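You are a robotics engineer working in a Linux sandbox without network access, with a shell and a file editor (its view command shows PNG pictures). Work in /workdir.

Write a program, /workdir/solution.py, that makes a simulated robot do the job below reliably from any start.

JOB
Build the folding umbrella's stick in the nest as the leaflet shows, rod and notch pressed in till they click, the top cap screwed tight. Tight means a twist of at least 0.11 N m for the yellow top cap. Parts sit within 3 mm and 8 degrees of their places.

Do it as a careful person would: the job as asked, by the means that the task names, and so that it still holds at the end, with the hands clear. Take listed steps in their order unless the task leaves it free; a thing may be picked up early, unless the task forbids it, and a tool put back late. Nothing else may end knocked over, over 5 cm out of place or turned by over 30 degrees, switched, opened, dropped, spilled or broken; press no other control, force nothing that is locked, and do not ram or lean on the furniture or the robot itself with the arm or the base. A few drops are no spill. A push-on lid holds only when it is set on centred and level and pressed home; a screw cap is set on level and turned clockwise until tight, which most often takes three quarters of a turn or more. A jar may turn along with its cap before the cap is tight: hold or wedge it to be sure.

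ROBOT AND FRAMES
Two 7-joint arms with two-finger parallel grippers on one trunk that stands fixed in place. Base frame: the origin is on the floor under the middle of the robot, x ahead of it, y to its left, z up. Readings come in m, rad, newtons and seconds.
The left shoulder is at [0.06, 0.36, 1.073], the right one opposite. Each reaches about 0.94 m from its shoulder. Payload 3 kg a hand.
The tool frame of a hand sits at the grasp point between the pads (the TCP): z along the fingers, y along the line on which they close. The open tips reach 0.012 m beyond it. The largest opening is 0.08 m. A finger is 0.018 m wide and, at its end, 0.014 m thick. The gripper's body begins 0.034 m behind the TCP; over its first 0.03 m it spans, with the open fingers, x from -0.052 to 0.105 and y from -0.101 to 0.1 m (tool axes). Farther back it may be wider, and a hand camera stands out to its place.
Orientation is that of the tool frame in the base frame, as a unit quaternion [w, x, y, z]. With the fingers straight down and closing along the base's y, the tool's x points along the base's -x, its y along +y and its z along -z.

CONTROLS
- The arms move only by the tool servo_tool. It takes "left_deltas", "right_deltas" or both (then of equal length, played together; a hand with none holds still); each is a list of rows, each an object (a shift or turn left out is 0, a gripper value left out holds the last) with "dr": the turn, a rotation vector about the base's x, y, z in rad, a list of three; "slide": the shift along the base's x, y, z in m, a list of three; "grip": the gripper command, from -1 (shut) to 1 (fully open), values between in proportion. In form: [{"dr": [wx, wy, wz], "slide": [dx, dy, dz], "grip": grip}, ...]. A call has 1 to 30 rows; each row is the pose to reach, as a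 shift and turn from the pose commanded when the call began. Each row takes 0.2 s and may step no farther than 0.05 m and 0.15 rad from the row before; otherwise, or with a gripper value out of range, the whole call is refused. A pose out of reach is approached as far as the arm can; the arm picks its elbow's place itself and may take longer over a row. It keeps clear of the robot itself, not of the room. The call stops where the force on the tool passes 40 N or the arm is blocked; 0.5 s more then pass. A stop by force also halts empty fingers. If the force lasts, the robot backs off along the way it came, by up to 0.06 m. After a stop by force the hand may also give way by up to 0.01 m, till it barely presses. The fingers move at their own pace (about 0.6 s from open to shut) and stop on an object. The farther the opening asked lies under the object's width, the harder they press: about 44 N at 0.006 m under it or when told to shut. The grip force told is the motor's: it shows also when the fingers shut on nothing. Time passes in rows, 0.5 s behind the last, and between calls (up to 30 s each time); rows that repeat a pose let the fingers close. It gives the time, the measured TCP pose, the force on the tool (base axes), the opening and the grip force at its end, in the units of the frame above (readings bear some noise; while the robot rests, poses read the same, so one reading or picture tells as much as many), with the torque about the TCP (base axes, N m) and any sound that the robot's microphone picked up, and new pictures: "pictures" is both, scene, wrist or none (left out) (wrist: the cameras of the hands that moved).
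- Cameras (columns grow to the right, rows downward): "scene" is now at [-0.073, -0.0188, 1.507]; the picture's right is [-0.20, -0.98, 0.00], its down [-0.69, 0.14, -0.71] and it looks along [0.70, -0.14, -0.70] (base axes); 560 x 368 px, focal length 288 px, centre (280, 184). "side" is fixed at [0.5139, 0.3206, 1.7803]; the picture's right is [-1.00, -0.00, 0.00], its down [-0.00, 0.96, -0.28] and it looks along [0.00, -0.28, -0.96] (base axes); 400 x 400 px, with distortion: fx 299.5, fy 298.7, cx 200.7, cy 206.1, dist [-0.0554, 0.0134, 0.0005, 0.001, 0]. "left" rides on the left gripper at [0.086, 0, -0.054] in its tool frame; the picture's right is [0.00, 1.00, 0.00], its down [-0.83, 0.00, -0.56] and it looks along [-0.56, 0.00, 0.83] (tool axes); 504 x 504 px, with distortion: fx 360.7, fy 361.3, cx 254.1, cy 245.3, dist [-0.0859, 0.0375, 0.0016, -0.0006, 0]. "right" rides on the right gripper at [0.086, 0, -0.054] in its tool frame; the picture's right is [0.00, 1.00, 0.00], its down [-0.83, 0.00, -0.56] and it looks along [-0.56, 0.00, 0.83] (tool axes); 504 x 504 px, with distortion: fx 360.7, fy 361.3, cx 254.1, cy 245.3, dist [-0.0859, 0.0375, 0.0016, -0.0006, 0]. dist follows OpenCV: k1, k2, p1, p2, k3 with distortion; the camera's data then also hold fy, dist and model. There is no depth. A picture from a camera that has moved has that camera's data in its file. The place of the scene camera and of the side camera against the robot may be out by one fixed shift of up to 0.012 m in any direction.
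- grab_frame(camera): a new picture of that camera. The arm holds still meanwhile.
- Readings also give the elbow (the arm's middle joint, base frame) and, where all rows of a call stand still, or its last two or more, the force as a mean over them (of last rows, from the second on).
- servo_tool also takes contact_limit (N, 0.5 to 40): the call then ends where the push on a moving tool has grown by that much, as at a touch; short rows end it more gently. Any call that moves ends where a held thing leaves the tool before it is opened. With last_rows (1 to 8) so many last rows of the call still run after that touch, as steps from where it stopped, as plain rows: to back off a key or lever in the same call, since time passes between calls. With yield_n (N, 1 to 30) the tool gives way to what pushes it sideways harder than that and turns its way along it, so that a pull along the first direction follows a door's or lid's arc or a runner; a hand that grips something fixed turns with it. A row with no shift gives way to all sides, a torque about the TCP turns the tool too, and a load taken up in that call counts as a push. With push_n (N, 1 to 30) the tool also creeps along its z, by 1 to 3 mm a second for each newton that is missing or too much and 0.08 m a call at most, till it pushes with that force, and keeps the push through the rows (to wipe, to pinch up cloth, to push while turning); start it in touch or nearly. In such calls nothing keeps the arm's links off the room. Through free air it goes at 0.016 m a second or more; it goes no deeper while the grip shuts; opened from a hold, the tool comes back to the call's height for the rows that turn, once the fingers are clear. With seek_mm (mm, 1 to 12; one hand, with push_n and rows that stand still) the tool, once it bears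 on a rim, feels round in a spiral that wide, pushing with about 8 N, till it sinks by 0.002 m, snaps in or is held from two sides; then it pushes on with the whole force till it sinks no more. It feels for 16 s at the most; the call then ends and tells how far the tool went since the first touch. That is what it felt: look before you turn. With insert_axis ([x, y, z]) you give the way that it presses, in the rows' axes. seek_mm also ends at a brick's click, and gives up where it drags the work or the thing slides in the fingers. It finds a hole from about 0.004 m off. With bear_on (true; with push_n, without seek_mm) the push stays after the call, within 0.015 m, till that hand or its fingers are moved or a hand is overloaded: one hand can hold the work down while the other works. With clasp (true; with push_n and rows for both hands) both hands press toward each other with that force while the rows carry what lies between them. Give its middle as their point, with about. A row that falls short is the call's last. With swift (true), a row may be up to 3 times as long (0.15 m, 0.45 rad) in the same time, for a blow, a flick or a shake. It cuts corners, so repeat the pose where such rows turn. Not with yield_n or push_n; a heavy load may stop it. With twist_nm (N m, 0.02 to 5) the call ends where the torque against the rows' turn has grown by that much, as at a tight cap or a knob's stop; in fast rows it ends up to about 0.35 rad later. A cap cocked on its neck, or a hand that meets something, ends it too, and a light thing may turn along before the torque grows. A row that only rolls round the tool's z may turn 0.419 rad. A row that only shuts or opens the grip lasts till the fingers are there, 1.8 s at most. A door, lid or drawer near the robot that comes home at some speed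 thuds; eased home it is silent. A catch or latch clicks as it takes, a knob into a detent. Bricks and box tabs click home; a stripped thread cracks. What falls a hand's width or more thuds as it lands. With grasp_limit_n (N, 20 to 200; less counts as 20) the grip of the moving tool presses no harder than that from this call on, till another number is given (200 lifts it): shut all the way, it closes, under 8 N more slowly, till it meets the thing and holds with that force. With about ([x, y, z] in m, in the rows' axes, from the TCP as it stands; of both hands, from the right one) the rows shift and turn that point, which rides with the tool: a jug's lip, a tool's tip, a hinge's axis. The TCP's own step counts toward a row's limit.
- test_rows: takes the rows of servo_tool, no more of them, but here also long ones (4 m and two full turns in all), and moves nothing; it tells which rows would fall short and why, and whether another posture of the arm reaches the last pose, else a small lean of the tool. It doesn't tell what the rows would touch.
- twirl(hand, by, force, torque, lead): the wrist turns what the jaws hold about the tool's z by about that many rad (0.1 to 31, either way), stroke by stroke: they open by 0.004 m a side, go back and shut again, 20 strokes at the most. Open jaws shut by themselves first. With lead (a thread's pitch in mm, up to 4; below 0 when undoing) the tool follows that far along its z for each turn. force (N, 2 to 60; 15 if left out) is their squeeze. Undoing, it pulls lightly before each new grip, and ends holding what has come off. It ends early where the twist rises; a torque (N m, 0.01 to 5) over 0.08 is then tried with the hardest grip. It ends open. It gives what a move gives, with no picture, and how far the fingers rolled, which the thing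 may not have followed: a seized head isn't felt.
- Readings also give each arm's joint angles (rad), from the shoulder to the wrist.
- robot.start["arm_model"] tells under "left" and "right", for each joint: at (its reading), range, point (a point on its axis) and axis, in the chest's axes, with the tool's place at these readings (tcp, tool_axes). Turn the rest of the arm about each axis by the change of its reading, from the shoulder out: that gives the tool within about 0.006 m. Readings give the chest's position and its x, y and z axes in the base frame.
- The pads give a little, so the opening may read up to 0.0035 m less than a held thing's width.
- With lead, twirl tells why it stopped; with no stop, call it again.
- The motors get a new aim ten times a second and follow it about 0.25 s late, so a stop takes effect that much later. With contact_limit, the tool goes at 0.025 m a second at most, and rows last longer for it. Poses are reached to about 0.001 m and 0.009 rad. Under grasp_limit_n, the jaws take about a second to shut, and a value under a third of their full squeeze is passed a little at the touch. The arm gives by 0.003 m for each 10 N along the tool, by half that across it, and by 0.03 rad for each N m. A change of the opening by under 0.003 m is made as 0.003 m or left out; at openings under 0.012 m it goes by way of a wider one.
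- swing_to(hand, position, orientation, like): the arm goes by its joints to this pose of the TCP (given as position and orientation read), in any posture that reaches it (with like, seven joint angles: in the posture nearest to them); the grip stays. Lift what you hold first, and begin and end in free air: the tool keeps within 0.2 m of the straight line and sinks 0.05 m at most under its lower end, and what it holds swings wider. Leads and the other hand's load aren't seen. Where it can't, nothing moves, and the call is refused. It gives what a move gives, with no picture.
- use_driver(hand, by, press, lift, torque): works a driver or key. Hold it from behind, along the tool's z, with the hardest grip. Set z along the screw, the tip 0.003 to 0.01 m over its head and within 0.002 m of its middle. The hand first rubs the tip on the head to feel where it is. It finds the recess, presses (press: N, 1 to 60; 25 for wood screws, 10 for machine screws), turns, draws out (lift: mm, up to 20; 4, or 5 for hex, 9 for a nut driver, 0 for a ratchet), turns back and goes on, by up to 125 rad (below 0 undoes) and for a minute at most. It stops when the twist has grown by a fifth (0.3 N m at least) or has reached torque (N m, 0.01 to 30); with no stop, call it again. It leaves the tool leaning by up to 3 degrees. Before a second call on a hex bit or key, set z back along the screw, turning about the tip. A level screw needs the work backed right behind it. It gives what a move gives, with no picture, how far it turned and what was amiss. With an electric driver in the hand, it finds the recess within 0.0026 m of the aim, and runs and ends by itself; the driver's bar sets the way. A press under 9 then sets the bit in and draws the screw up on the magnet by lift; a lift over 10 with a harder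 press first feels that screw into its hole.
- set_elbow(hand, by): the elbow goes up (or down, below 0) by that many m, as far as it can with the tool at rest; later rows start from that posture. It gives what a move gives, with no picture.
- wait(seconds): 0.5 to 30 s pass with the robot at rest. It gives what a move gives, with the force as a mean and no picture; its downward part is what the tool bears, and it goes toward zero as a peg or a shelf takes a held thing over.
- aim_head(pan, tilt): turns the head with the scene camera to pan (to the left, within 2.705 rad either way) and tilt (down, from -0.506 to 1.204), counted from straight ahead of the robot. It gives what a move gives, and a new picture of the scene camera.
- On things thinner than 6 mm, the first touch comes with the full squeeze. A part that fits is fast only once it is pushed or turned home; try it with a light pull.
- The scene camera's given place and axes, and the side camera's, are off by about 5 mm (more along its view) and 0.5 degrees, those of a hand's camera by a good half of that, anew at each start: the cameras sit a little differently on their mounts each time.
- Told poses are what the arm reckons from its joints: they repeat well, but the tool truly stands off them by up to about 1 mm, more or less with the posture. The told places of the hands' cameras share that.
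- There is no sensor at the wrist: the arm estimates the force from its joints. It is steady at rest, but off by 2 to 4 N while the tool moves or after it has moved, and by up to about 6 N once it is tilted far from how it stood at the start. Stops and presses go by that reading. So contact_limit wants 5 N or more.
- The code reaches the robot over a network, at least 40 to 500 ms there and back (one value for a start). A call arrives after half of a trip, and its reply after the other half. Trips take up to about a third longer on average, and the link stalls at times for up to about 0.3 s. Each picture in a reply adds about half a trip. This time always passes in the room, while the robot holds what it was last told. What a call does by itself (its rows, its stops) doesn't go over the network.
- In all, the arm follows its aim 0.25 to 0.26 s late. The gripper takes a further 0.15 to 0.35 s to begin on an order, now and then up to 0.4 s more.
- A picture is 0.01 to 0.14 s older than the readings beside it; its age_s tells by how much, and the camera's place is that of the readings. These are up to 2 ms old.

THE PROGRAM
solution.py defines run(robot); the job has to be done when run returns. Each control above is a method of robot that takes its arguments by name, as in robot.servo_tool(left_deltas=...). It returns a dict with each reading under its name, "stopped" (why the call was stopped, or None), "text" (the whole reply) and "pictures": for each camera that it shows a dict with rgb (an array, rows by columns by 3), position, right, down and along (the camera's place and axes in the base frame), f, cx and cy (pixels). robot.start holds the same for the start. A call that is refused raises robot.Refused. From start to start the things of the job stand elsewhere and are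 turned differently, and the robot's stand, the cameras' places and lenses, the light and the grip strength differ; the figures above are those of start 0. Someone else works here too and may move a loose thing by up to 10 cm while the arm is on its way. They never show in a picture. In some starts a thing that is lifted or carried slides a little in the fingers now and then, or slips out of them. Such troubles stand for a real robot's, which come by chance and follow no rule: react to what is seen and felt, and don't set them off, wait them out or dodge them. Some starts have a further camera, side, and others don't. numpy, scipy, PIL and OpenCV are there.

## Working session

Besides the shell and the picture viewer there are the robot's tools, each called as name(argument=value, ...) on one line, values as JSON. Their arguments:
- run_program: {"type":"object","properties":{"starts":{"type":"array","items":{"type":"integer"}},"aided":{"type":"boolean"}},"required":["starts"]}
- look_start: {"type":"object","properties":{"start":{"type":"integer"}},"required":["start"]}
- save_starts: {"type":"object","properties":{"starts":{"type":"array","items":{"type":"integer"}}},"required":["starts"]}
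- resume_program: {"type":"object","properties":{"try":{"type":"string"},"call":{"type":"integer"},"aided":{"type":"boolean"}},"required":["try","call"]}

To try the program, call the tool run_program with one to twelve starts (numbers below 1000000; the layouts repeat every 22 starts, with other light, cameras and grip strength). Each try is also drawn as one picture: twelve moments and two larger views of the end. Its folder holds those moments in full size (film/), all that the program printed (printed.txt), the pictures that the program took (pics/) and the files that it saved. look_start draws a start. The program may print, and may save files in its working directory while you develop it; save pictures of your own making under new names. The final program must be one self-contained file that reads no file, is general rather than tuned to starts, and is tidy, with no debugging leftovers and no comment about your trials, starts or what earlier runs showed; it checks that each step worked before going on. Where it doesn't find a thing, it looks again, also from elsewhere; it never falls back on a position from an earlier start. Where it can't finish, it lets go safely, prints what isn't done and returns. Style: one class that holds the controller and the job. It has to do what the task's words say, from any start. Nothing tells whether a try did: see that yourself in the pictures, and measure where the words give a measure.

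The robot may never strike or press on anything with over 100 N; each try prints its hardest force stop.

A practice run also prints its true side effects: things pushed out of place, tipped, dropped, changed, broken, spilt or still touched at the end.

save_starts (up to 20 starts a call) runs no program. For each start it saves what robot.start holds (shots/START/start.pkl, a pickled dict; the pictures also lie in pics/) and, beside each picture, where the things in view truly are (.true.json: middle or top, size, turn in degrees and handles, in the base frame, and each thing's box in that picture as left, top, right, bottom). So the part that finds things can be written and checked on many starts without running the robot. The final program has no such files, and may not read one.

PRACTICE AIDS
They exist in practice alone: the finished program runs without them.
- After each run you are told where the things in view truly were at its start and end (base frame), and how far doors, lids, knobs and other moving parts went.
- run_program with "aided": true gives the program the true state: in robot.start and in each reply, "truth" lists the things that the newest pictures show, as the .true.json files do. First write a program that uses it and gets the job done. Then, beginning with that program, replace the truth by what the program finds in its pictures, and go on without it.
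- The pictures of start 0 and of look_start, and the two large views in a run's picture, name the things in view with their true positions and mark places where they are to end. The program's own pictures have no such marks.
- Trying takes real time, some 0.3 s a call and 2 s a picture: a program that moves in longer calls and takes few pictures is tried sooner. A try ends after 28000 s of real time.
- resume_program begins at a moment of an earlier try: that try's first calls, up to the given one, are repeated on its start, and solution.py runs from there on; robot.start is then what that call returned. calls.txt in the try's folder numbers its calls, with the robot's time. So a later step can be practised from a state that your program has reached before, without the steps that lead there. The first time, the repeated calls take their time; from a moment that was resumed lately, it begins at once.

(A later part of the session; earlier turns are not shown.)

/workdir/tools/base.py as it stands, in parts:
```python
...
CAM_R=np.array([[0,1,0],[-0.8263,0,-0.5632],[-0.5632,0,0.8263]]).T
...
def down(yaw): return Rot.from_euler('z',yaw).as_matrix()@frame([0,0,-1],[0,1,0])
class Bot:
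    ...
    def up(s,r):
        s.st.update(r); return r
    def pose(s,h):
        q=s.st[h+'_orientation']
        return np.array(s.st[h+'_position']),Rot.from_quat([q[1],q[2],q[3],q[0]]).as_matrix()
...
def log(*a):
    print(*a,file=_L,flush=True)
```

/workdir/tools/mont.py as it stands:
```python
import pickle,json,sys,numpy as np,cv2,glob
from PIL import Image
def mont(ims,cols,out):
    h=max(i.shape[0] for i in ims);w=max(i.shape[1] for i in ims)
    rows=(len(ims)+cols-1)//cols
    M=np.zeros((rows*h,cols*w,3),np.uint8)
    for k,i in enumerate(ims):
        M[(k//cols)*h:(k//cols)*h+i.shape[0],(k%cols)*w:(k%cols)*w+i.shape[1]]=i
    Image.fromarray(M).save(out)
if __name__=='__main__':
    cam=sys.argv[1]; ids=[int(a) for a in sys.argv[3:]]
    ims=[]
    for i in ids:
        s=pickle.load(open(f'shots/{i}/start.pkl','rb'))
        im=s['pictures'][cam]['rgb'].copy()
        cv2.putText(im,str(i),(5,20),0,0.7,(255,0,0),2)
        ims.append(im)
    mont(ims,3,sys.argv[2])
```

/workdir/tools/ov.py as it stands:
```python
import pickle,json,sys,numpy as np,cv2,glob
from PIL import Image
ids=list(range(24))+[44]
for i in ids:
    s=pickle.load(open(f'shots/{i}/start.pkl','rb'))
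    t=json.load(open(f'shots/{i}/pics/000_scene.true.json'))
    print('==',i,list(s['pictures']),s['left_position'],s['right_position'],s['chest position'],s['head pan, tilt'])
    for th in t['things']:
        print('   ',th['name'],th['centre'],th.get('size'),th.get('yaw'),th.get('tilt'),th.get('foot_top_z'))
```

View /workdir/start0/pics/000_scene.png

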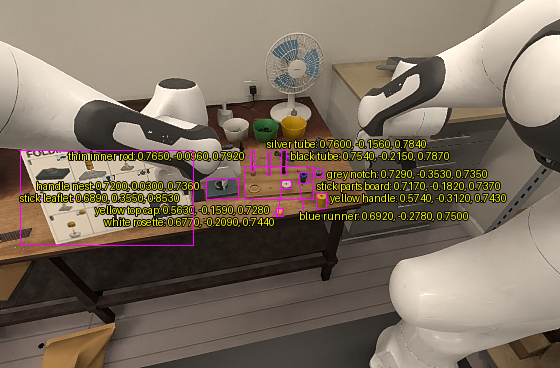

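```bash
cd /workdir && ls runs/004_start3 runs/005_start0 v | head -120; python tools/ov.py | head -150
```

```text
runs/004_start3:
calls.txt
cap0.pkl
cap0.png
cap1.pkl
cap1.png
cap2.pkl
cap2.png
film
film.png
handle0.pkl
handle0.png
handle1.pkl
handle1.png
handle2.pkl
handle2.png
notch0.pkl
notch0.png
notch1.pkl
notch1.png
notch2.pkl
notch2.png
pics
printed.txt
runner0.pkl
runner0.png
runner1.pkl
runner1.png
runner2.pkl
runner2.png
solution.py

runs/005_start0:
black0.pkl
black0.png
black1.pkl
black1.png
board0.pkl
board0.png
calls.txt
film
film.png
hand0.pkl
hand0.png
hand1.pkl
hand1.png
hand2.pkl
hand2.png
hand3.pkl
hand3.png
hand4.pkl
hand4.png
log.txt
nest0.pkl
nest0.png
nest1.pkl
nest1.png
pics
printed.txt
rod0.pkl
rod0.png
rod1.pkl
rod1.png
ros0.pkl
ros0.png
silver0.pkl
silver0.png
silver1.pkl
silver1.png
solution.py

v:
a.png
b.png
c.png
s0.png
s3.png
s6.png
== 0 ['scene', 'right', 'left', 'side'] [0.4814, 0.0597, 0.9685] [0.4825, -0.4443, 0.9752] [0.0001, -0.0001, 1.0729] [-0.202, 0.775]
    yellow handle [0.574, -0.312, 0.743] [0.032, 0.032, 0.046] 70.0 0 [0.72, 0.766]
    silver tube [0.76, -0.156, 0.784] [0.013, 0.014, 0.104] -95.0 0 [0.732, 0.836]
    black tube [0.754, -0.215, 0.787] [0.017, 0.018, 0.11] -95.0 0 [0.732, 0.842]
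    blue runner [0.692, -0.278, 0.75] [0.031, 0.031, 0.036] -107.0 0 [0.732, 0.768]
    white rosette [0.677, -0.209, 0.744] [0.038, 0.038, 0.004] -95.0 0 [0.742, 0.746]
    thin inner rod [0.765, -0.096, 0.792] [0.007, 0.007, 0.12] -95.0 0 [0.732, 0.852]
    grey notch [0.729, -0.353, 0.735] [0.031, 0.031, 0.03] -63.0 0 [0.72, 0.75]
    yellow top cap [0.563, -0.159, 0.728] [0.025, 0.025, 0.017] 45.0 0 [0.72, 0.737]
    handle nest [0.72, 0.03, 0.736] [0.11, 0.09, 0.032] -90.0 0 [0.72, 0.752]
    stick leaflet [0.689, 0.355, 0.853] [0.42, 0.193, 0.265] -84.0 0 [0.72, 0.985]
    stick parts board [0.717, -0.182, 0.737] [0.25, 0.15, 0.034] -95.0 0 [0.72, 0.754]
    stretcher [0.828, 0.189, 0.721] None None None None
== 1 ['scene', 'right', 'left', 'side'] [0.6026, 0.3388, 1.011] [0.5917, -0.2229, 0.9668] [-0.0001, 0.0, 1.0731] [0.079, 0.764]
    yellow handle [0.748, -0.179, 0.743] [0.032, 0.032, 0.046] -107.0 0 [0.72, 0.766]
    silver tube [0.78, 0.03, 0.784] [0.013, 0.014, 0.104] -90.0 0 [0.732, 0.836]
    black tube [0.78, -0.03, 0.787] [0.017, 0.018, 0.11] -90.0 0 [0.732, 0.842]
    blue runner [0.848, -0.112, 0.733] [0.031, 0.031, 0.036] -89.0 78 [0.711, 0.756]
    white rosette [0.702, -0.03, 0.744] [0.038, 0.038, 0.004] -90.0 0 [0.742, 0.746]
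    thin inner rod [0.78, 0.09, 0.792] [0.007, 0.007, 0.12] -90.0 0 [0.732, 0.852]
    grey notch [0.64, 0.113, 0.735] [0.031, 0.031, 0.03] 45.0 0 [0.72, 0.75]
    yellow top cap [0.853, -0.019, 0.728] [0.025, 0.025, 0.017] 153.0 0 [0.72, 0.737]
    stick leaflet [0.745, 0.527, 0.853] [0.42, 0.193, 0.265] -89.0 0 [0.72, 0.985]
    handle nest [0.77, 0.23, 0.736] [0.11, 0.09, 0.032] -90.0 0 [0.72, 0.752]
    stick parts board [0.74, 0.0, 0.737] [0.25, 0.15, 0.034] -90.0 0 [0.72, 0.754]
    stretcher [0.878, 0.389, 0.721] None None None None
    stretcher [0.896, 0.385, 0.721] None None None None
    stretcher [0.912, 0.381, 0.721] None None None None
    handle of the blue end nippers [0.904, -0.043, 0.725] None None None None
    stretcher [0.93, 0.389, 0.721] None None None None
== 2 ['scene', 'right', 'left', 'side'] [0.546, 0.1656, 1.0496] [0.5589, -0.3971, 1.0665] [0.0001, -0.0001, 1.0732] [-0.086, 0.801]
    yellow handle [0.759, -0.063, 0.736] [0.032, 0.032, 0.046] -88.0 90 [0.718, 0.754]
    silver tube [0.68, -0.12, 0.784] [0.013, 0.014, 0.104] -90.0 0 [0.732, 0.836]
    black tube [0.68, -0.18, 0.787] [0.017, 0.018, 0.11] -90.0 0 [0.732, 0.842]
    blue runner [0.573, -0.008, 0.738] [0.031, 0.031, 0.036] 60.0 0 [0.72, 0.756]
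    white rosette [0.602, -0.18, 0.744] [0.038, 0.038, 0.004] -90.0 0 [0.742, 0.746]
    thin inner rod [0.68, -0.06, 0.792] [0.007, 0.007, 0.12] -90.0 0 [0.732, 0.852]
    grey notch [0.748, -0.189, 0.735] [0.031, 0.031, 0.03] 30.0 0 [0.72, 0.75]
    yellow top cap [0.54, -0.137, 0.728] [0.025, 0.025, 0.017] -70.0 0 [0.72, 0.737]
    stick leaflet [0.635, 0.371, 0.853] [0.42, 0.193, 0.265] -90.0 0 [0.72, 0.985]
    handle nest [0.67, 0.08, 0.736] [0.11, 0.09, 0.032] -90.0 0 [0.72, 0.752]
    stretcher [0.778, 0.239, 0.721] None None None None
    stretcher [0.796, 0.235, 0.721] None None None None
    stretcher [0.812, 0.231, 0.721] None None None None
    stick parts board [0.64, -0.15, 0.737] [0.25, 0.15, 0.034] -90.0 0 [0.72, 0.754]
    stretcher [0.83, 0.239, 0.721] None None None None
== 3 ['scene', 'right', 'left', 'side'] [0.4806, 0.0632, 1.0434] [0.5682, -0.3289, 1.0681] [-0.0, -0.0, 1.0729] [-0.227, 0.796]
    yellow handle [0.563, -0.039, 0.743] [0.032, 0.032, 0.046] 91.0 0 [0.72, 0.766]
    silver tube [0.679, -0.177, 0.784] [0.013, 0.014, 0.104] -90.0 0 [0.732, 0.836]
    black tube [0.679, -0.237, 0.787] [0.017, 0.018, 0.11] -90.0 0 [0.732, 0.842]
    blue runner [0.653, -0.377, 0.738] [0.031, 0.031, 0.036] -52.0 0 [0.72, 0.756]
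    white rosette [0.601, -0.237, 0.744] [0.038, 0.038, 0.004] -90.0 0 [0.742, 0.746]
    thin inner rod [0.679, -0.117, 0.792] [0.007, 0.007, 0.12] -90.0 0 [0.732, 0.852]
    grey notch [0.638, -0.049, 0.732] [0.031, 0.031, 0.03] 93.0 138 [0.709, 0.756]
    yellow top cap [0.687, -0.071, 0.734] [0.025, 0.025, 0.017] -147.0 41 [0.716, 0.752]
    handle nest [0.67, 0.03, 0.736] [0.11, 0.09, 0.032] -90.0 0 [0.72, 0.752]
    stick parts board [0.639, -0.207, 0.737] [0.25, 0.15, 0.034] -90.0 0 [0.72, 0.754]
    stick leaflet [0.634, 0.351, 0.853] [0.42, 0.193, 0.265] -88.0 0 [0.72, 0.985]
    handle of the blue end nippers [0.804, -0.243, 0.725] None None None None
    blue end nippers [0.822, -0.25, 0.725] [0.1, 0.029, 0.01] -118.0 0 [0.72, 0.73]
== 4 ['scene', 'right', 'left', 'side'] [0.5653, 0.2529, 1.013] [0.6472, -0.1905, 1.0207] [-0.0001, -0.0001, 1.0732] [-0.325, 0.695]
    yellow handle [0.794, -0.01, 0.743] [0.032, 0.032, 0.046] -28.0 0 [0.72, 0.766]
    silver tube [0.723, -0.011, 0.784] [0.013, 0.014, 0.104] -89.0 0 [0.732, 0.836]
    black tube [0.724, -0.071, 0.787] [0.017, 0.018, 0.11] -89.0 0 [0.732, 0.842]
    blue runner [0.663, -0.185, 0.733] [0.031, 0.031, 0.036] 91.0 78 [0.715, 0.752]
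    white rosette [0.646, -0.072, 0.744] [0.038, 0.038, 0.004] -89.0 0 [0.742, 0.746]
    thin inner rod [0.722, 0.049, 0.792] [0.007, 0.007, 0.12] -89.0 0 [0.732, 0.852]
    grey notch [0.641, 0.118, 0.732] [0.031, 0.031, 0.03] 109.0 138 [0.707, 0.758]
    yellow top cap [0.567, -0.045, 0.728] [0.025, 0.025, 0.017] -26.0 0 [0.72, 0.737]
    handle nest [0.72, 0.18, 0.736] [0.11, 0.09, 0.032] -90.0 0 [0.72, 0.752]
    stick parts board [0.683, -0.041, 0.737] [0.25, 0.15, 0.034] -89.0 0 [0.72, 0.754]
    stick leaflet [0.681, 0.5, 0.853] [0.42, 0.193, 0.265] -88.0 0 [0.72, 0.985]
    handle of the blue end nippers [0.854, -0.093, 0.725] None None None None
    blue end nippers [0.872, -0.1, 0.725] [0.1, 0.029, 0.01] -118.0 0 [0.72, 0.73]
    stretcher [0.828, 0.339, 0.721] None None None None
    stretcher [0.846, 0.335, 0.721] None None None None
    stretcher [0.862, 0.331, 0.721] None None None None
== 5 ['scene', 'right', 'left', 'side'] [0.6781, 0.1661, 0.9902] [0.4719, -0.353, 1.0308] [0.0, 0.0, 1.073] [-0.054, 0.822]
    yellow handle [0.754, -0.023, 0.736] [0.032, 0.032, 0.046] -46.0 90 [0.714, 0.758]
    silver tube [0.686, -0.146, 0.784] [0.013, 0.014, 0.104] -92.0 0 [0.732, 0.836]
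    black tube [0.684, -0.206, 0.787] [0.017, 0.018, 0.11] -92.0 0 [0.732, 0.842]
    blue runner [0.738, -0.2, 0.738] [0.031, 0.031, 0.036] 43.0 0 [0.72, 0.756]
    white rosette [0.606, -0.203, 0.744] [0.038, 0.038, 0.004] -92.0 0 [0.742, 0.746]
    thin inner rod [0.688, -0.086, 0.792] [0.007, 0.007, 0.12] -92.0 0 [0.732, 0.852]
    grey notch [0.536, -0.267, 0.735] [0.031, 0.031, 0.03] -67.0 0 [0.72, 0.75]
    yellow top cap [0.523, -0.049, 0.728] [0.025, 0.025, 0.017] 44.0 0 [0.72, 0.737]
    handle nest [0.67, 0.08, 0.736] [0.11, 0.09, 0.032] -90.0 0 [0.72, 0.752]
    stick leaflet [0.65, 0.381, 0.853] [0.42, 0.193, 0.265] -91.0 0 [0.72, 0.985]
    stretcher [0.778, 0.239, 0.721] None None None None
    stretcher [0.796, 0.235, 0.721] None None None None
    spare end of the long tie wire [0.775, 0.071, 0.72] None None None None
    stretcher [0.812, 0.231, 0.721] None None None None
    stretcher [0.83, 0.239, 0.721] None None None None
    stretcher [0.846, 0.235, 0.721] None None None None
== 6 ['scene', 'right', 'left', 'side'] [0.61, 0.1098, 1.0061] [0.4847, -0.3516, 1.0012] [0.0001, 0.0001, 1.0729] [-0.106, 0.785]
    yellow handle [0.572, -0.307, 0.743] [0.032, 0.032, 0.046] 18.0 0 [0.72, 0.766]
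    silver tube [0.73, -0.17, 0.784] [0.013, 0.014, 0.104] -90.0 0 [0.732, 0.836]
    black tube [0.73, -0.23, 0.787] [0.017, 0.018, 0.11] -90.0 0 [0.732, 0.842]
    blue runner [0.661, -0.151, 0.75] [0.031, 0.031, 0.036] 54.0 0 [0.732, 0.768]
    white rosette [0.652, -0.23, 0.744] [0.038, 0.038, 0.004] -90.0 0 [0.742, 0.746]
    thin inner rod [0.73, -0.11, 0.792] [0.007, 0.007, 0.12] -90.0 0 [0.732, 0.852]
    grey notch [0.651, -0.023, 0.735] [0.031, 0.031, 0.03] 124.0 180 [0.72, 0.75]
    yellow top cap [0.793, -0.175, 0.728] [0.025, 0.025, 0.017] 42.0 0 [0.72, 0.737]
    handle nest [0.72, 0.03, 0.736] [0.11, 0.09, 0.032] -90.0 0 [0.72, 0.752]
    stick leaflet [0.675, 0.367, 0.853] [0.42, 0.193, 0.265] -90.0 0 [0.72, 0.985]
    stretcher [0.828, 0.189, 0.721] None None None None
    stick parts board [0.69, -0.2, 0.737] [0.25, 0.15, 0.034] -90.0 0 [0.72, 0.754]
    stretcher [0.846, 0.185, 0.721] None None None None
    stretcher [0.862, 0.181, 0.721] None None None None
    stretcher [0.88, 0.189, 0.721] None None None None
    stretcher [0.896, 0.185, 0.721] None None None None
== 7 ['scene', 'right', 'left', 'side'] [0.5099, 0.173, 0.9628] [0.4772, -0.2982, 1.0411] [0.0, -0.0, 1.073] [-0.12, 0.77]
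    yellow handle [0.794, -0.074, 0.743] [0.032, 0.032, 0.046] -58.0 0 [0.72, 0.766]
    silver tube [0.736, -0.085, 0.784] [0.013, 0.014, 0.104] -91.0 0 [0.732, 0.836]
    black tube [0.734, -0.145, 0.787] [0.017, 0.018, 0.11] -91.0 0 [0.732, 0.842]
    blue runner [0.742, 0.03, 0.738] [0.031, 0.031, 0.036] -98.0 0 [0.72, 0.756]
    white rosette [0.656, -0.143, 0.744] [0.038, 0.038, 0.004] -91.0 0 [0.742, 0.746]
    thin inner rod [0.737, -0.025, 0.792] [0.007, 0.007, 0.12] -91.0 0 [0.732, 0.852]
    grey notch [0.609, -0.066, 0.736] [0.031, 0.031, 0.03] 142.0 5 [0.719, 0.753]
    yellow top cap [0.716, -0.234, 0.74] [0.025, 0.025, 0.017] 147.0 0 [0.732, 0.749]
    handle nest [0.72, 0.13, 0.736] [0.11, 0.09, 0.032] -90.0 0 [0.72, 0.752]
    stick leaflet [0.693, 0.47, 0.853] [0.42, 0.193, 0.265] -89.0 0 [0.72, 0.985]
    stick parts board [0.695, -0.114, 0.737] [0.25, 0.15, 0.034] -91.0 0 [0.72, 0.754]
    stretcher [0.828, 0.289, 0.721] None None None None
    stretcher [0.846, 0.285, 0.721] None None None None
    stretcher [0.862, 0.281, 0.721] None None None None
== 8 ['scene', 'right', 'left', 'side'] [0.5257, 0.1692, 1.0173] [0.5243, -0.2501, 1.0499] [-0.0002, 0.0002, 1.0731] [0.068, 0.784]
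    yellow handle [0.691, -0.163, 0.743] [0.032, 0.032, 0.046] -137.0 0 [0.72, 0.766]
    silver tube [0.751, 0.038, 0.784] [0.013, 0.014, 0.104] -93.0 0 [0.732, 0.836]
    black tube [0.748, -0.022, 0.787] [0.017, 0.018, 0.11] -93.0 0 [0.732, 0.842]
    blue runner [0.619, 0.055, 0.738] [0.031, 0.031, 0.036] 177.0 0 [0.72, 0.756]
    white rosette [0.67, -0.018, 0.744] [0.038, 0.038, 0.004] -93.0 0 [0.742, 0.746]
    thin inner rod [0.753, 0.098, 0.792] [0.007, 0.007, 0.12] -93.0 0 [0.732, 0.852]
    grey notch [0.591, -0.081, 0.735] [0.031, 0.031, 0.03] -84.0 0 [0.72, 0.75]
    yellow top cap [0.76, -0.168, 0.728] [0.025, 0.025, 0.017] 119.0 0 [0.72, 0.737]
    handle nest [0.72, 0.23, 0.736] [0.11, 0.09, 0.032] -90.0 0 [0.72, 0.752]
    stick parts board [0.709, 0.01, 0.737] [0.25, 0.15, 0.034] -93.0 0 [0.72, 0.754]
== 9 ['scene', 'right', 'left', 'side'] [0.5943, 0.224, 0.9971] [0.635, -0.2916, 0.9768] [0.0002, 0.0, 1.0729] [-0.035, 0.805]
    yellow handle [0.703, 0.103, 0.744] [0.032, 0.032, 0.046] 164.0 60 [0.713, 0.775]
    silver tube [0.7, -0.021, 0.784] [0.013, 0.014, 0.104] -89.0 0 [0.732, 0.836]
    black tube [0.701, -0.081, 0.787] [0.017, 0.018, 0.11] -89.0 0 [0.732, 0.842]
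    blue runner [0.733, -0.138, 0.75] [0.031, 0.031, 0.036] -63.0 0 [0.732, 0.768]
    white rosette [0.623, -0.082, 0.744] [0.038, 0.038, 0.004] -89.0 0 [0.742, 0.746]
    thin inner rod [0.7, 0.039, 0.792] [0.007, 0.007, 0.12] -89.0 0 [0.732, 0.852]
    grey notch [0.616, -0.222, 0.735] [0.031, 0.031, 0.03] -32.0 0 [0.72, 0.75]
    yellow top cap [0.536, -0.211, 0.728] [0.025, 0.025, 0.017] -41.0 0 [0.72, 0.737]
    handle nest [0.67, 0.18, 0.736] [0.11, 0.09, 0.032] -90.0 0 [0.72, 0.752]
    stick leaflet [0.621, 0.469, 0.853] [0.42, 0.193, 0.265] -90.0 0 [0.72, 0.985]
    stick parts board [0.661, -0.052, 0.737] [0.25, 0.15, 0.034] -89.0 0 [0.72, 0.754]
    stretcher [0.778, 0.339, 0.721] None None None NoneTraceback (most recent call last):
  File "/workdir/tools/ov.py", line 9, in <module>
    print('   ',th['name'],th['centre'],th.get('size'),th.get('yaw'),th.get('tilt'),th.get('foot_top_z'))
    ~~~~~^^^^^^^^^^^^^^^^^^^^^^^^^^^^^^^^^^^^^^^^^^^^^^^^^^^^^^^^^^^^^^^^^^^^^^^^^^^^^^^^^^^^^^^^^^^^^^^^
BrokenPipeError: [Errno 32] Broken pipe
```

```bash
cd /workdir && python - <<'E'
import sys; sys.path.insert(0,'tools')
from mont import *
ims=[]
for s in (0,3,6):
    for n in ('handle','runner','notch','cap'):
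        im=np.array(Image.open(f'runs/004_start{s}/{n}0.png').convert('RGB'))[::-1,::-1]
        ims.append(cv2.resize(im,(378,378),interpolation=cv2.INTER_AREA))
mont(ims,4,'v/r1.png')
E
```

```text
(no output)
```

View /workdir/v/r1.png

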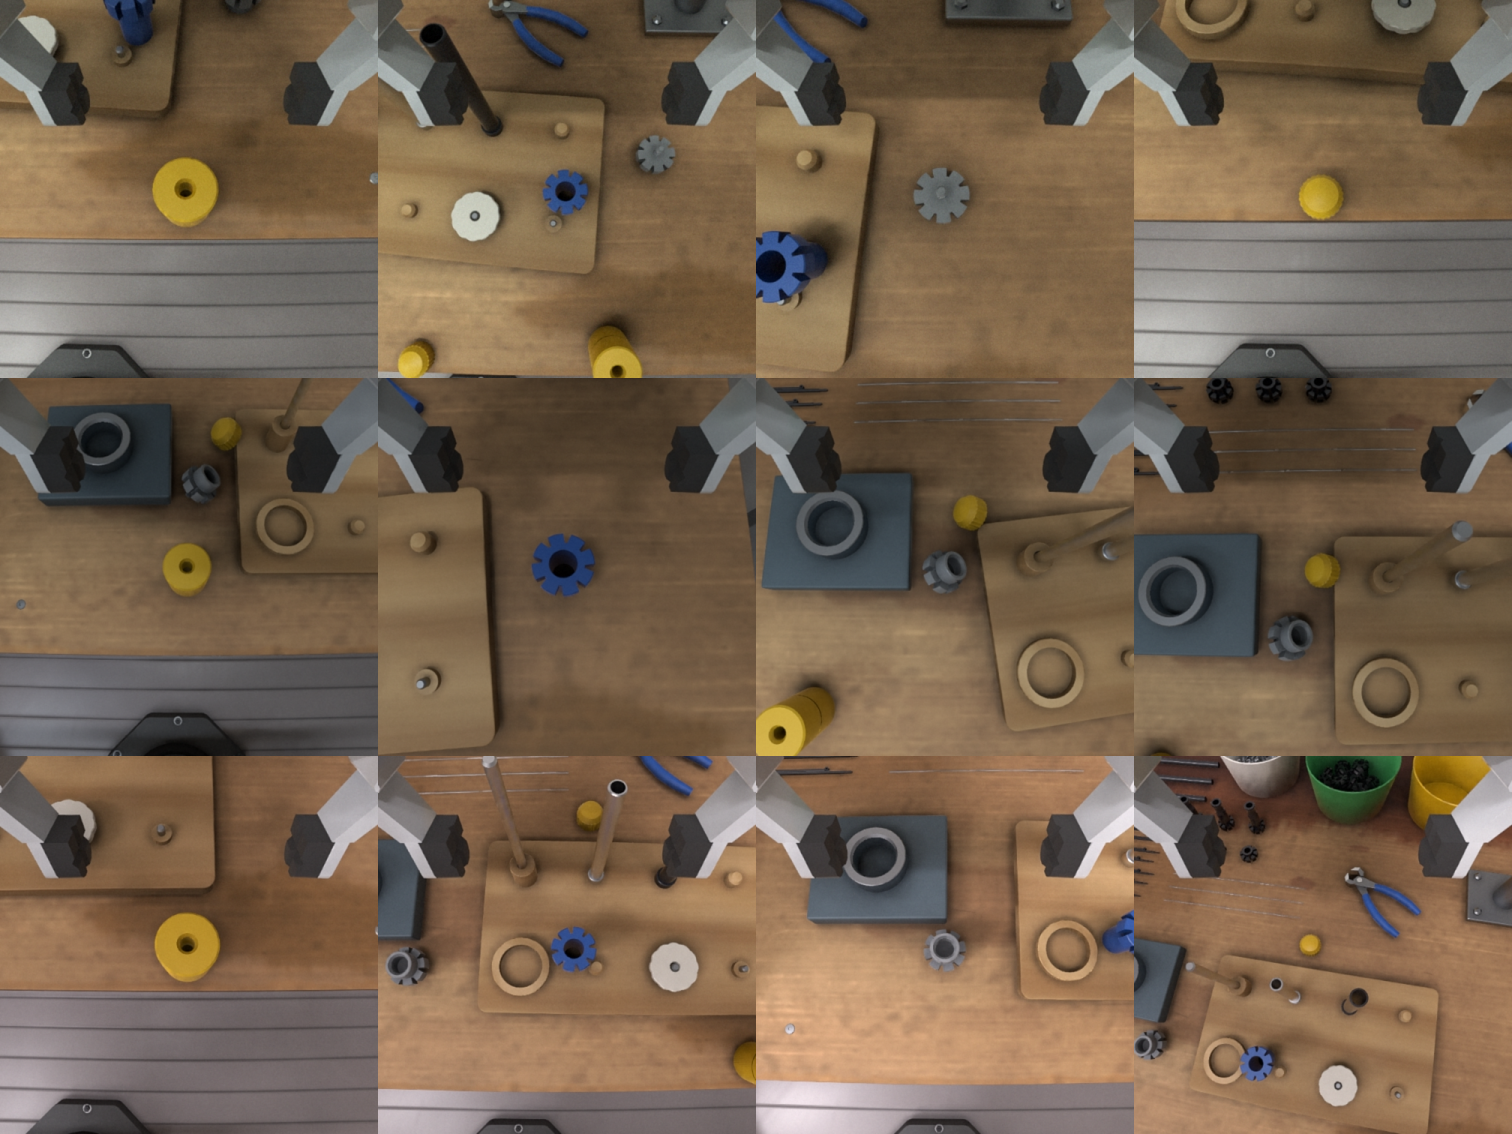

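```bash
cd /workdir && ls runs/006_start0/*.png runs/007_start0/*.png runs/008_start0/*.png runs/009_start0/*.png | tr '\n' ' '; python - <<'E'
import pickle
s=pickle.load(open('shots/0/start.pkl','rb'))
print(s.keys())
print({k:v for k,v in s['pictures']['left'].items() if k!='rgb'})
print(s['arm_model']['right'])
print(s['text'][:1500])
E
```

```text
runs/006_start0/film.png runs/006_start0/h0.png runs/006_start0/h1.png runs/006_start0/h2.png runs/006_start0/r0.png runs/006_start0/r0o.png runs/006_start0/r1.png runs/006_start0/r2.png runs/006_start0/r3.png runs/006_start0/r3o.png runs/007_start0/b0.png runs/007_start0/b0o.png runs/007_start0/b1.png runs/007_start0/b2.png runs/007_start0/b3.png runs/007_start0/b3o.png runs/007_start0/film.png runs/007_start0/s0.png runs/007_start0/s0o.png runs/007_start0/s1.png runs/007_start0/s2.png runs/007_start0/s3.png runs/007_start0/s3o.png runs/008_start0/film.png runs/008_start0/n0.png runs/008_start0/n0o.png runs/008_start0/n1.png runs/008_start0/n2.png runs/008_start0/n3.png runs/008_start0/n3o.png runs/008_start0/u0.png runs/008_start0/u0o.png runs/008_start0/u1.png runs/008_start0/u2.png runs/008_start0/u2o.png runs/009_start0/c0.png runs/009_start0/c0o.png runs/009_start0/c1.png runs/009_start0/film.png runs/009_start0/n0.png runs/009_start0/n0o.png runs/009_start0/n1.png runs/009_start0/n2.png runs/009_start0/n3.png runs/009_start0/n3o.png runs/009_start0/u0.png runs/009_start0/u0o.png runs/009_start0/u1.png runs/009_start0/u2.png runs/009_start0/u2o.png runs/009_start0/w0.png runs/009_start0/w0o.png runs/009_start0/w1.png runs/009_start0/w2.png runs/009_start0/w2o.png dict_keys(['stopped', 'text', 'time_s', 'left_position', 'left_orientation', 'left_ft_force', 'left_ft_torque', 'left_opening', 'left_grasp_force', 'left_joint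 angles', 'left_elbow', 'right_position', 'right_orientation', 'right_ft_force', 'right_ft_torque', 'right_opening', 'right_grasp_force', 'right_joint angles', 'right_elbow', 'chest position', 'chest axes', 'head pan, tilt', 'pictures', 'arm_model'])
{'position': array([0.396 , 0.0595, 1.0218]), 'right': array([ 0.e+00,  1.e+00, -5.e-04]), 'down': array([8.267e-01, 3.000e-04, 5.628e-01]), 'along': array([ 5.628e-01, -3.000e-04, -8.267e-01]), 'f': 360.7, 'cx': 254.1, 'cy': 245.3, 'fy': 361.3, 'dist': array([-0.0859,  0.0375,  0.0016, -0.0006,  0.    ]), 'model': 'radial', 'age_s': 0.036}
{'at': [-0.21869, -0.20857, 0.02217, 2.57646, 0.00646, 0.77266, -0.20159], 'range': [[-2.86234, 2.86234], [-1.72788, 1.72788], [-2.86234, 2.86234], [0.10472, 3.03687], [-2.86234, 2.86234], [-0.57596, 3.12414], [-3.64774, 2.07694]], 'point': [[0.06, -0.36, 0.0], [0.06, -0.36, 0.0], [-0.0039, -0.3458, 0.3092], [0.0753, -0.3615, 0.3262], [0.3961, -0.4265, 0.1092], [0.3961, -0.4265, 0.1092], [0.4825, -0.4442, 0.0023]], 'axis': [[0.0, 0.0, 1.0], [0.2169, 0.9762, 0.0], [-0.2021, 0.0449, 0.9783], [0.1956, 0.9807, -0.0046], [0.6846, -0.1399, -0.7154], [0.2001, 0.9798, -0.0001], [0.001, -0.0003, -1.0]], 'slides': [False, False, False, False, False, False, False], 'tcp': [0.4826, -0.4442, -0.0977], 'tool_axes': [[-1.0, -0.0001, -0.001], [-0.0001, 1.0, -0.0003], [0.001, -0.0003, -1.0]]}
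time_s: 0.0
left_position: [0.4814, 0.0597, 0.9685]
left_orientation: [0.0, 0.0, 1.0, 0.0]
left_ft_force: [0.0, 0.0, 0.0]
left_ft_torque: [0.0, 0.0, 0.0]
left_opening: 0.08
left_grasp_force: 0.1
left_joint angles: [0.48, 0.047, 0.14, 2.299, -0.009, 0.798, 0.625]
left_elbow: [0.14, 0.3049, 1.3849]
right_position: [0.4825, -0.4443, 0.9752]
right_orientation: [0.001, 0.0, 1.0, 0.0]
right_ft_force: [0.0, 0.0, 0.0]
right_ft_torque: [0.0, 0.0, 0.0]
right_opening: 0.08
right_grasp_force: 0.1
right_joint angles: [-0.218, -0.208, 0.023, 2.576, 0.007, 0.773, -0.202]
right_elbow: [0.075, -0.362, 1.399]
chest position: [0.0001, -0.0001, 1.0729]
chest axes: [[1.0, -0.0002, 0.0], [0.0002, 1.0, 0.0], [0.0, 0.0, 1.0]]
head pan, tilt: [-0.202, 0.775]
```

```bash
cd /workdir && python - <<'E'
import sys; sys.path.insert(0,'tools')
from mont import *
ims=[]
for n in ('006_start0/r0','006_start0/r0o','007_start0/s0','007_start0/s0o','007_start0/b0','009_start0/n0','009_start0/w0','009_start0/w0o','009_start0/c0'):
    im=np.array(Image.open(f'runs/{n}.png').convert('RGB'))[::-1,::-1]
    ims.append(im)
mont(ims,3,'v/r1.png')
E
```

```text
(no output)
```

View /workdir/v/r1.png

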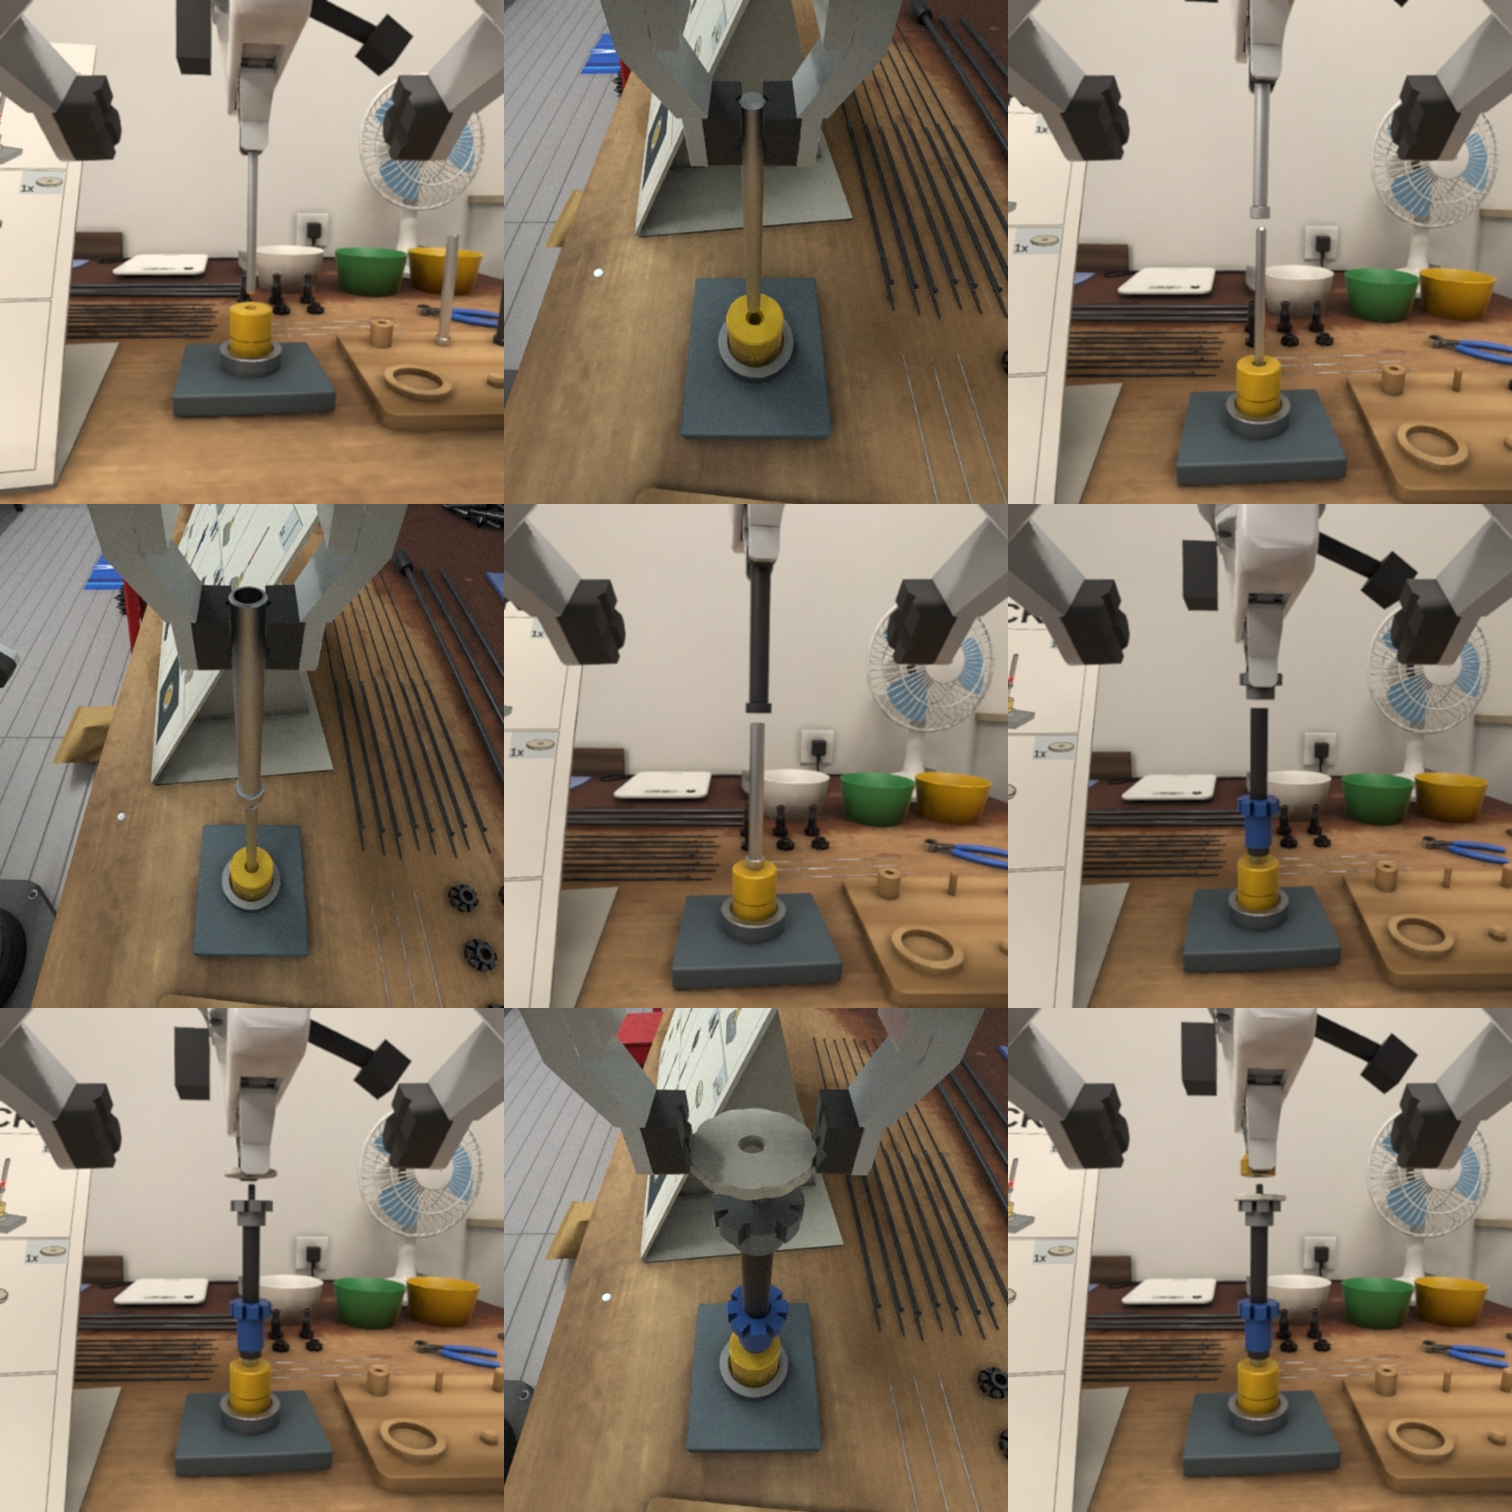

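```bash
cd /workdir && cat tools/base.py tools/exp.py > solution.py && cat >> solution.py <<'E'
def q4(R):
    q=Rot.from_matrix(R).as_quat(); return [float(q[3]),float(q[0]),float(q[1]),float(q[2])]
def run(robot):
    b=Bot(robot); h='right'
    def show(tag,r,p,R):
        pic=b.pic(h); p1,R1=b.pose(h)
        C=np.column_stack([pic['right'],pic['down'],pic['along']])@CAM_R.T
        log(tag,'t',r['time_s'],'err',np.round((p1-p)*1000,1),'rot',np.round(np.degrees(Rot.from_matrix(C@R.T).as_rotvec()),2),'q',r[h+'_joint angles'],r['stopped'],'F',r[h+'_ft_force'],'T',r[h+'_ft_torque'],[l for l in r['text'].split('\n') if not l.startswith(('left','right','chest','head','time','truth'))])
    log('t0',b.st['time_s'])
    for p,R,like in [([0.6,-0.3,1.05],down(0.5),None),([0.72,-0.1,1.05],down(1.57),[0.3,0.5,0,1.5,0,1.0,-1]),([0.72,-0.1,1.05],down(1.57),[0.8,0.5,-0.8,1.5,0.4,1.0,-1]),([0.72,-0.1,1.05],down(1.57),[-0.3,0.5,0.8,1.5,-0.4,1.0,-1]),([0.5,-0.45,1.05],down(-1.2),None),([0.70,-0.1,1.0],down(1.57),[0.3,0.5,0,1.5,0,1.0,-1])]:
        try:
            kw={} if like is None else {'like':like}
            r=b.up(robot.swing_to(hand=h,position=p,orientation=q4(R),**kw)); show('swing',r,np.array(p),R)
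        except robot.Refused as e: log('refused',e)
    p=np.array(p); 
    r=b.up(robot.wait(seconds=2)); show('wait',r,p,R)
    cmd=p.copy()
    for d in [[0,0,0],[.0003,0,0],[.0003,0,0],[.0003,0,0],[-.0003,0,0],[-.0003,0,0],[-.0003,0,0],[0,.0003,0],[0,.0003,0],[0,.0003,0],[0,-.0003,0],[0,-.0003,0],[0,0,-.003],[0,0,-.003],[0,0,-.003],[0,0,-.01],[0,0,.01],[0,0,-.01]]:
        cmd=cmd+d
        r=b.up(robot.servo_tool(right_deltas=[{'slide':d}]*2)); show('step %s'%d,r,cmd,R)
    for d in [[.005,0,0],[.005,0,0],[-.005,0,0],[0,.005,0],[0,.005,0],[0,-.005,0]]:
        R=Rot.from_rotvec(d).as_matrix()@R
        r=b.up(robot.servo_tool(right_deltas=[{'dr':d}]*2)); show('turn %s'%d,r,cmd,R)
    for i in range(3):
        r=b.up(robot.servo_tool(right_deltas=[{'slide':[0,0,0]}]*4)); show('hold',r,cmd,R)
    r=b.up(robot.servo_tool(right_deltas=[{'slide':[0,0,-0.002*(i+1)]} for i in range(20)],contact_limit=8)); cmd=cmd+[0,0,-.04]; show('guarded',r,cmd,R)
    log(robot.test_rows(right_deltas=[{'slide':[0.3,0,0]}]))
    for by in (1.0,2.0,3.0,-1.0):
        r=b.up(robot.twirl(hand=h,by=by,force=15)); show('twirl %s'%by,r,cmd,R)
E
```

```text
(no output)
```

run_program(starts=[0], aided=true)

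```text
start 0: the program ran to its end; ended at 68 s after 79 calls; force stops 0; side effects: none; picture: runs/013_start0/film.png
truly, at the start (base frame, m): yellow handle middle [0.574, -0.312, 0.743], turned 70.0 degrees; silver tube middle [0.76, -0.156, 0.784], turned -95.0 degrees; black tube middle [0.754, -0.215, 0.787], turned -95.0 degrees; blue runner middle [0.692, -0.278, 0.75], turned -107.0 degrees; white rosette middle [0.677, -0.209, 0.744], turned -95.0 degrees; thin inner rod middle [0.765, -0.096, 0.792], turned -95.0 degrees; grey notch middle [0.729, -0.353, 0.735], turned -63.0 degrees; yellow top cap middle [0.563, -0.159, 0.728], turned 45.0 degrees; handle nest middle [0.72, 0.03, 0.736], turned -90.0 degrees; stick leaflet middle [0.689, 0.355, 0.853], turned -84.0 degrees; stick parts board middle [0.717, -0.182, 0.737], turned -95.0 degrees; stretcher middle [0.828, 0.189, 0.721], turned to 0.0 degrees (shut 0.0, open 165.0)
truly, at the end (base frame, m): yellow handle middle [0.574, -0.312, 0.743], turned 70.0 degrees; silver tube middle [0.76, -0.156, 0.784], turned -95.0 degrees; black tube middle [0.754, -0.215, 0.787], turned -95.0 degrees; blue runner middle [0.692, -0.278, 0.75], turned -107.0 degrees; white rosette middle [0.677, -0.209, 0.744], turned -95.0 degrees; thin inner rod middle [0.765, -0.096, 0.792], turned -95.0 degrees; grey notch middle [0.729, -0.353, 0.735], turned -63.0 degrees; yellow top cap middle [0.563, -0.159, 0.728], turned 45.0 degrees; stick parts board middle [0.717, -0.182, 0.737], turned -95.0 degrees; handle nest middle [0.72, 0.03, 0.736], turned -90.0 degrees; spare end of the long tie wire middle [0.827, -0.111, 0.72], turned -89.0 degrees; spare end of the long tie wire middle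 [0.827, -0.129, 0.72], turned to 0.0 degrees (shut -130.0, open 130.0); spare end of the long tie wire middle [0.827, -0.146, 0.72], turned to 0.0 degrees (shut -130.0, open 130.0); spare end of the long tie wire middle [0.847, -0.111, 0.72], turned -89.0 degrees; spare end of the long tie wire middle [0.847, -0.129, 0.72], turned to 0.0 degrees (shut -130.0, open 130.0); spare end of the long tie wire middle [0.847, -0.146, 0.72], turned to 0.0 degrees (shut -130.0, open 130.0)
truly, parts that move: stretcher turns from 0 (shut) to 165 (open) degrees: 0 at the start, 0 to 0 on the way, 0 at the end; handle of the blue end nippers turns from 0 (shut) to 15 (open) degrees: 15 at the start, 15 to 15 on the way, 15 at the end; spare end of the long tie wire turns from -130 (shut) to 130 (open) degrees: 0 at the start, 0 to 0 on the way, 0 at the end; spare end of the long tie wire turns from -130 (shut) to 130 (open) degrees: 0 at the start, 0 to 0 on the way, 0 at the end; spare end of the long tie wire turns from -130 (shut) to 130 (open) degrees: 0 at the start, 0 to 0 on the way, 0 at the end; spare end of the long tie wire turns from -130 (shut) to 130 (open) degrees: 0 at the start, 0 to 0 on the way, 0 at the end; spare end of the long tie wire turns from -130 (shut) to 130 (open) degrees: 0 at the start, 0 to 0 on the way, 0 at the end; spare end of the long tie wire turns from -130 (shut) to 130 (open) degrees: 0 at the start, 0 to 0 on the way, 0 at the end
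```

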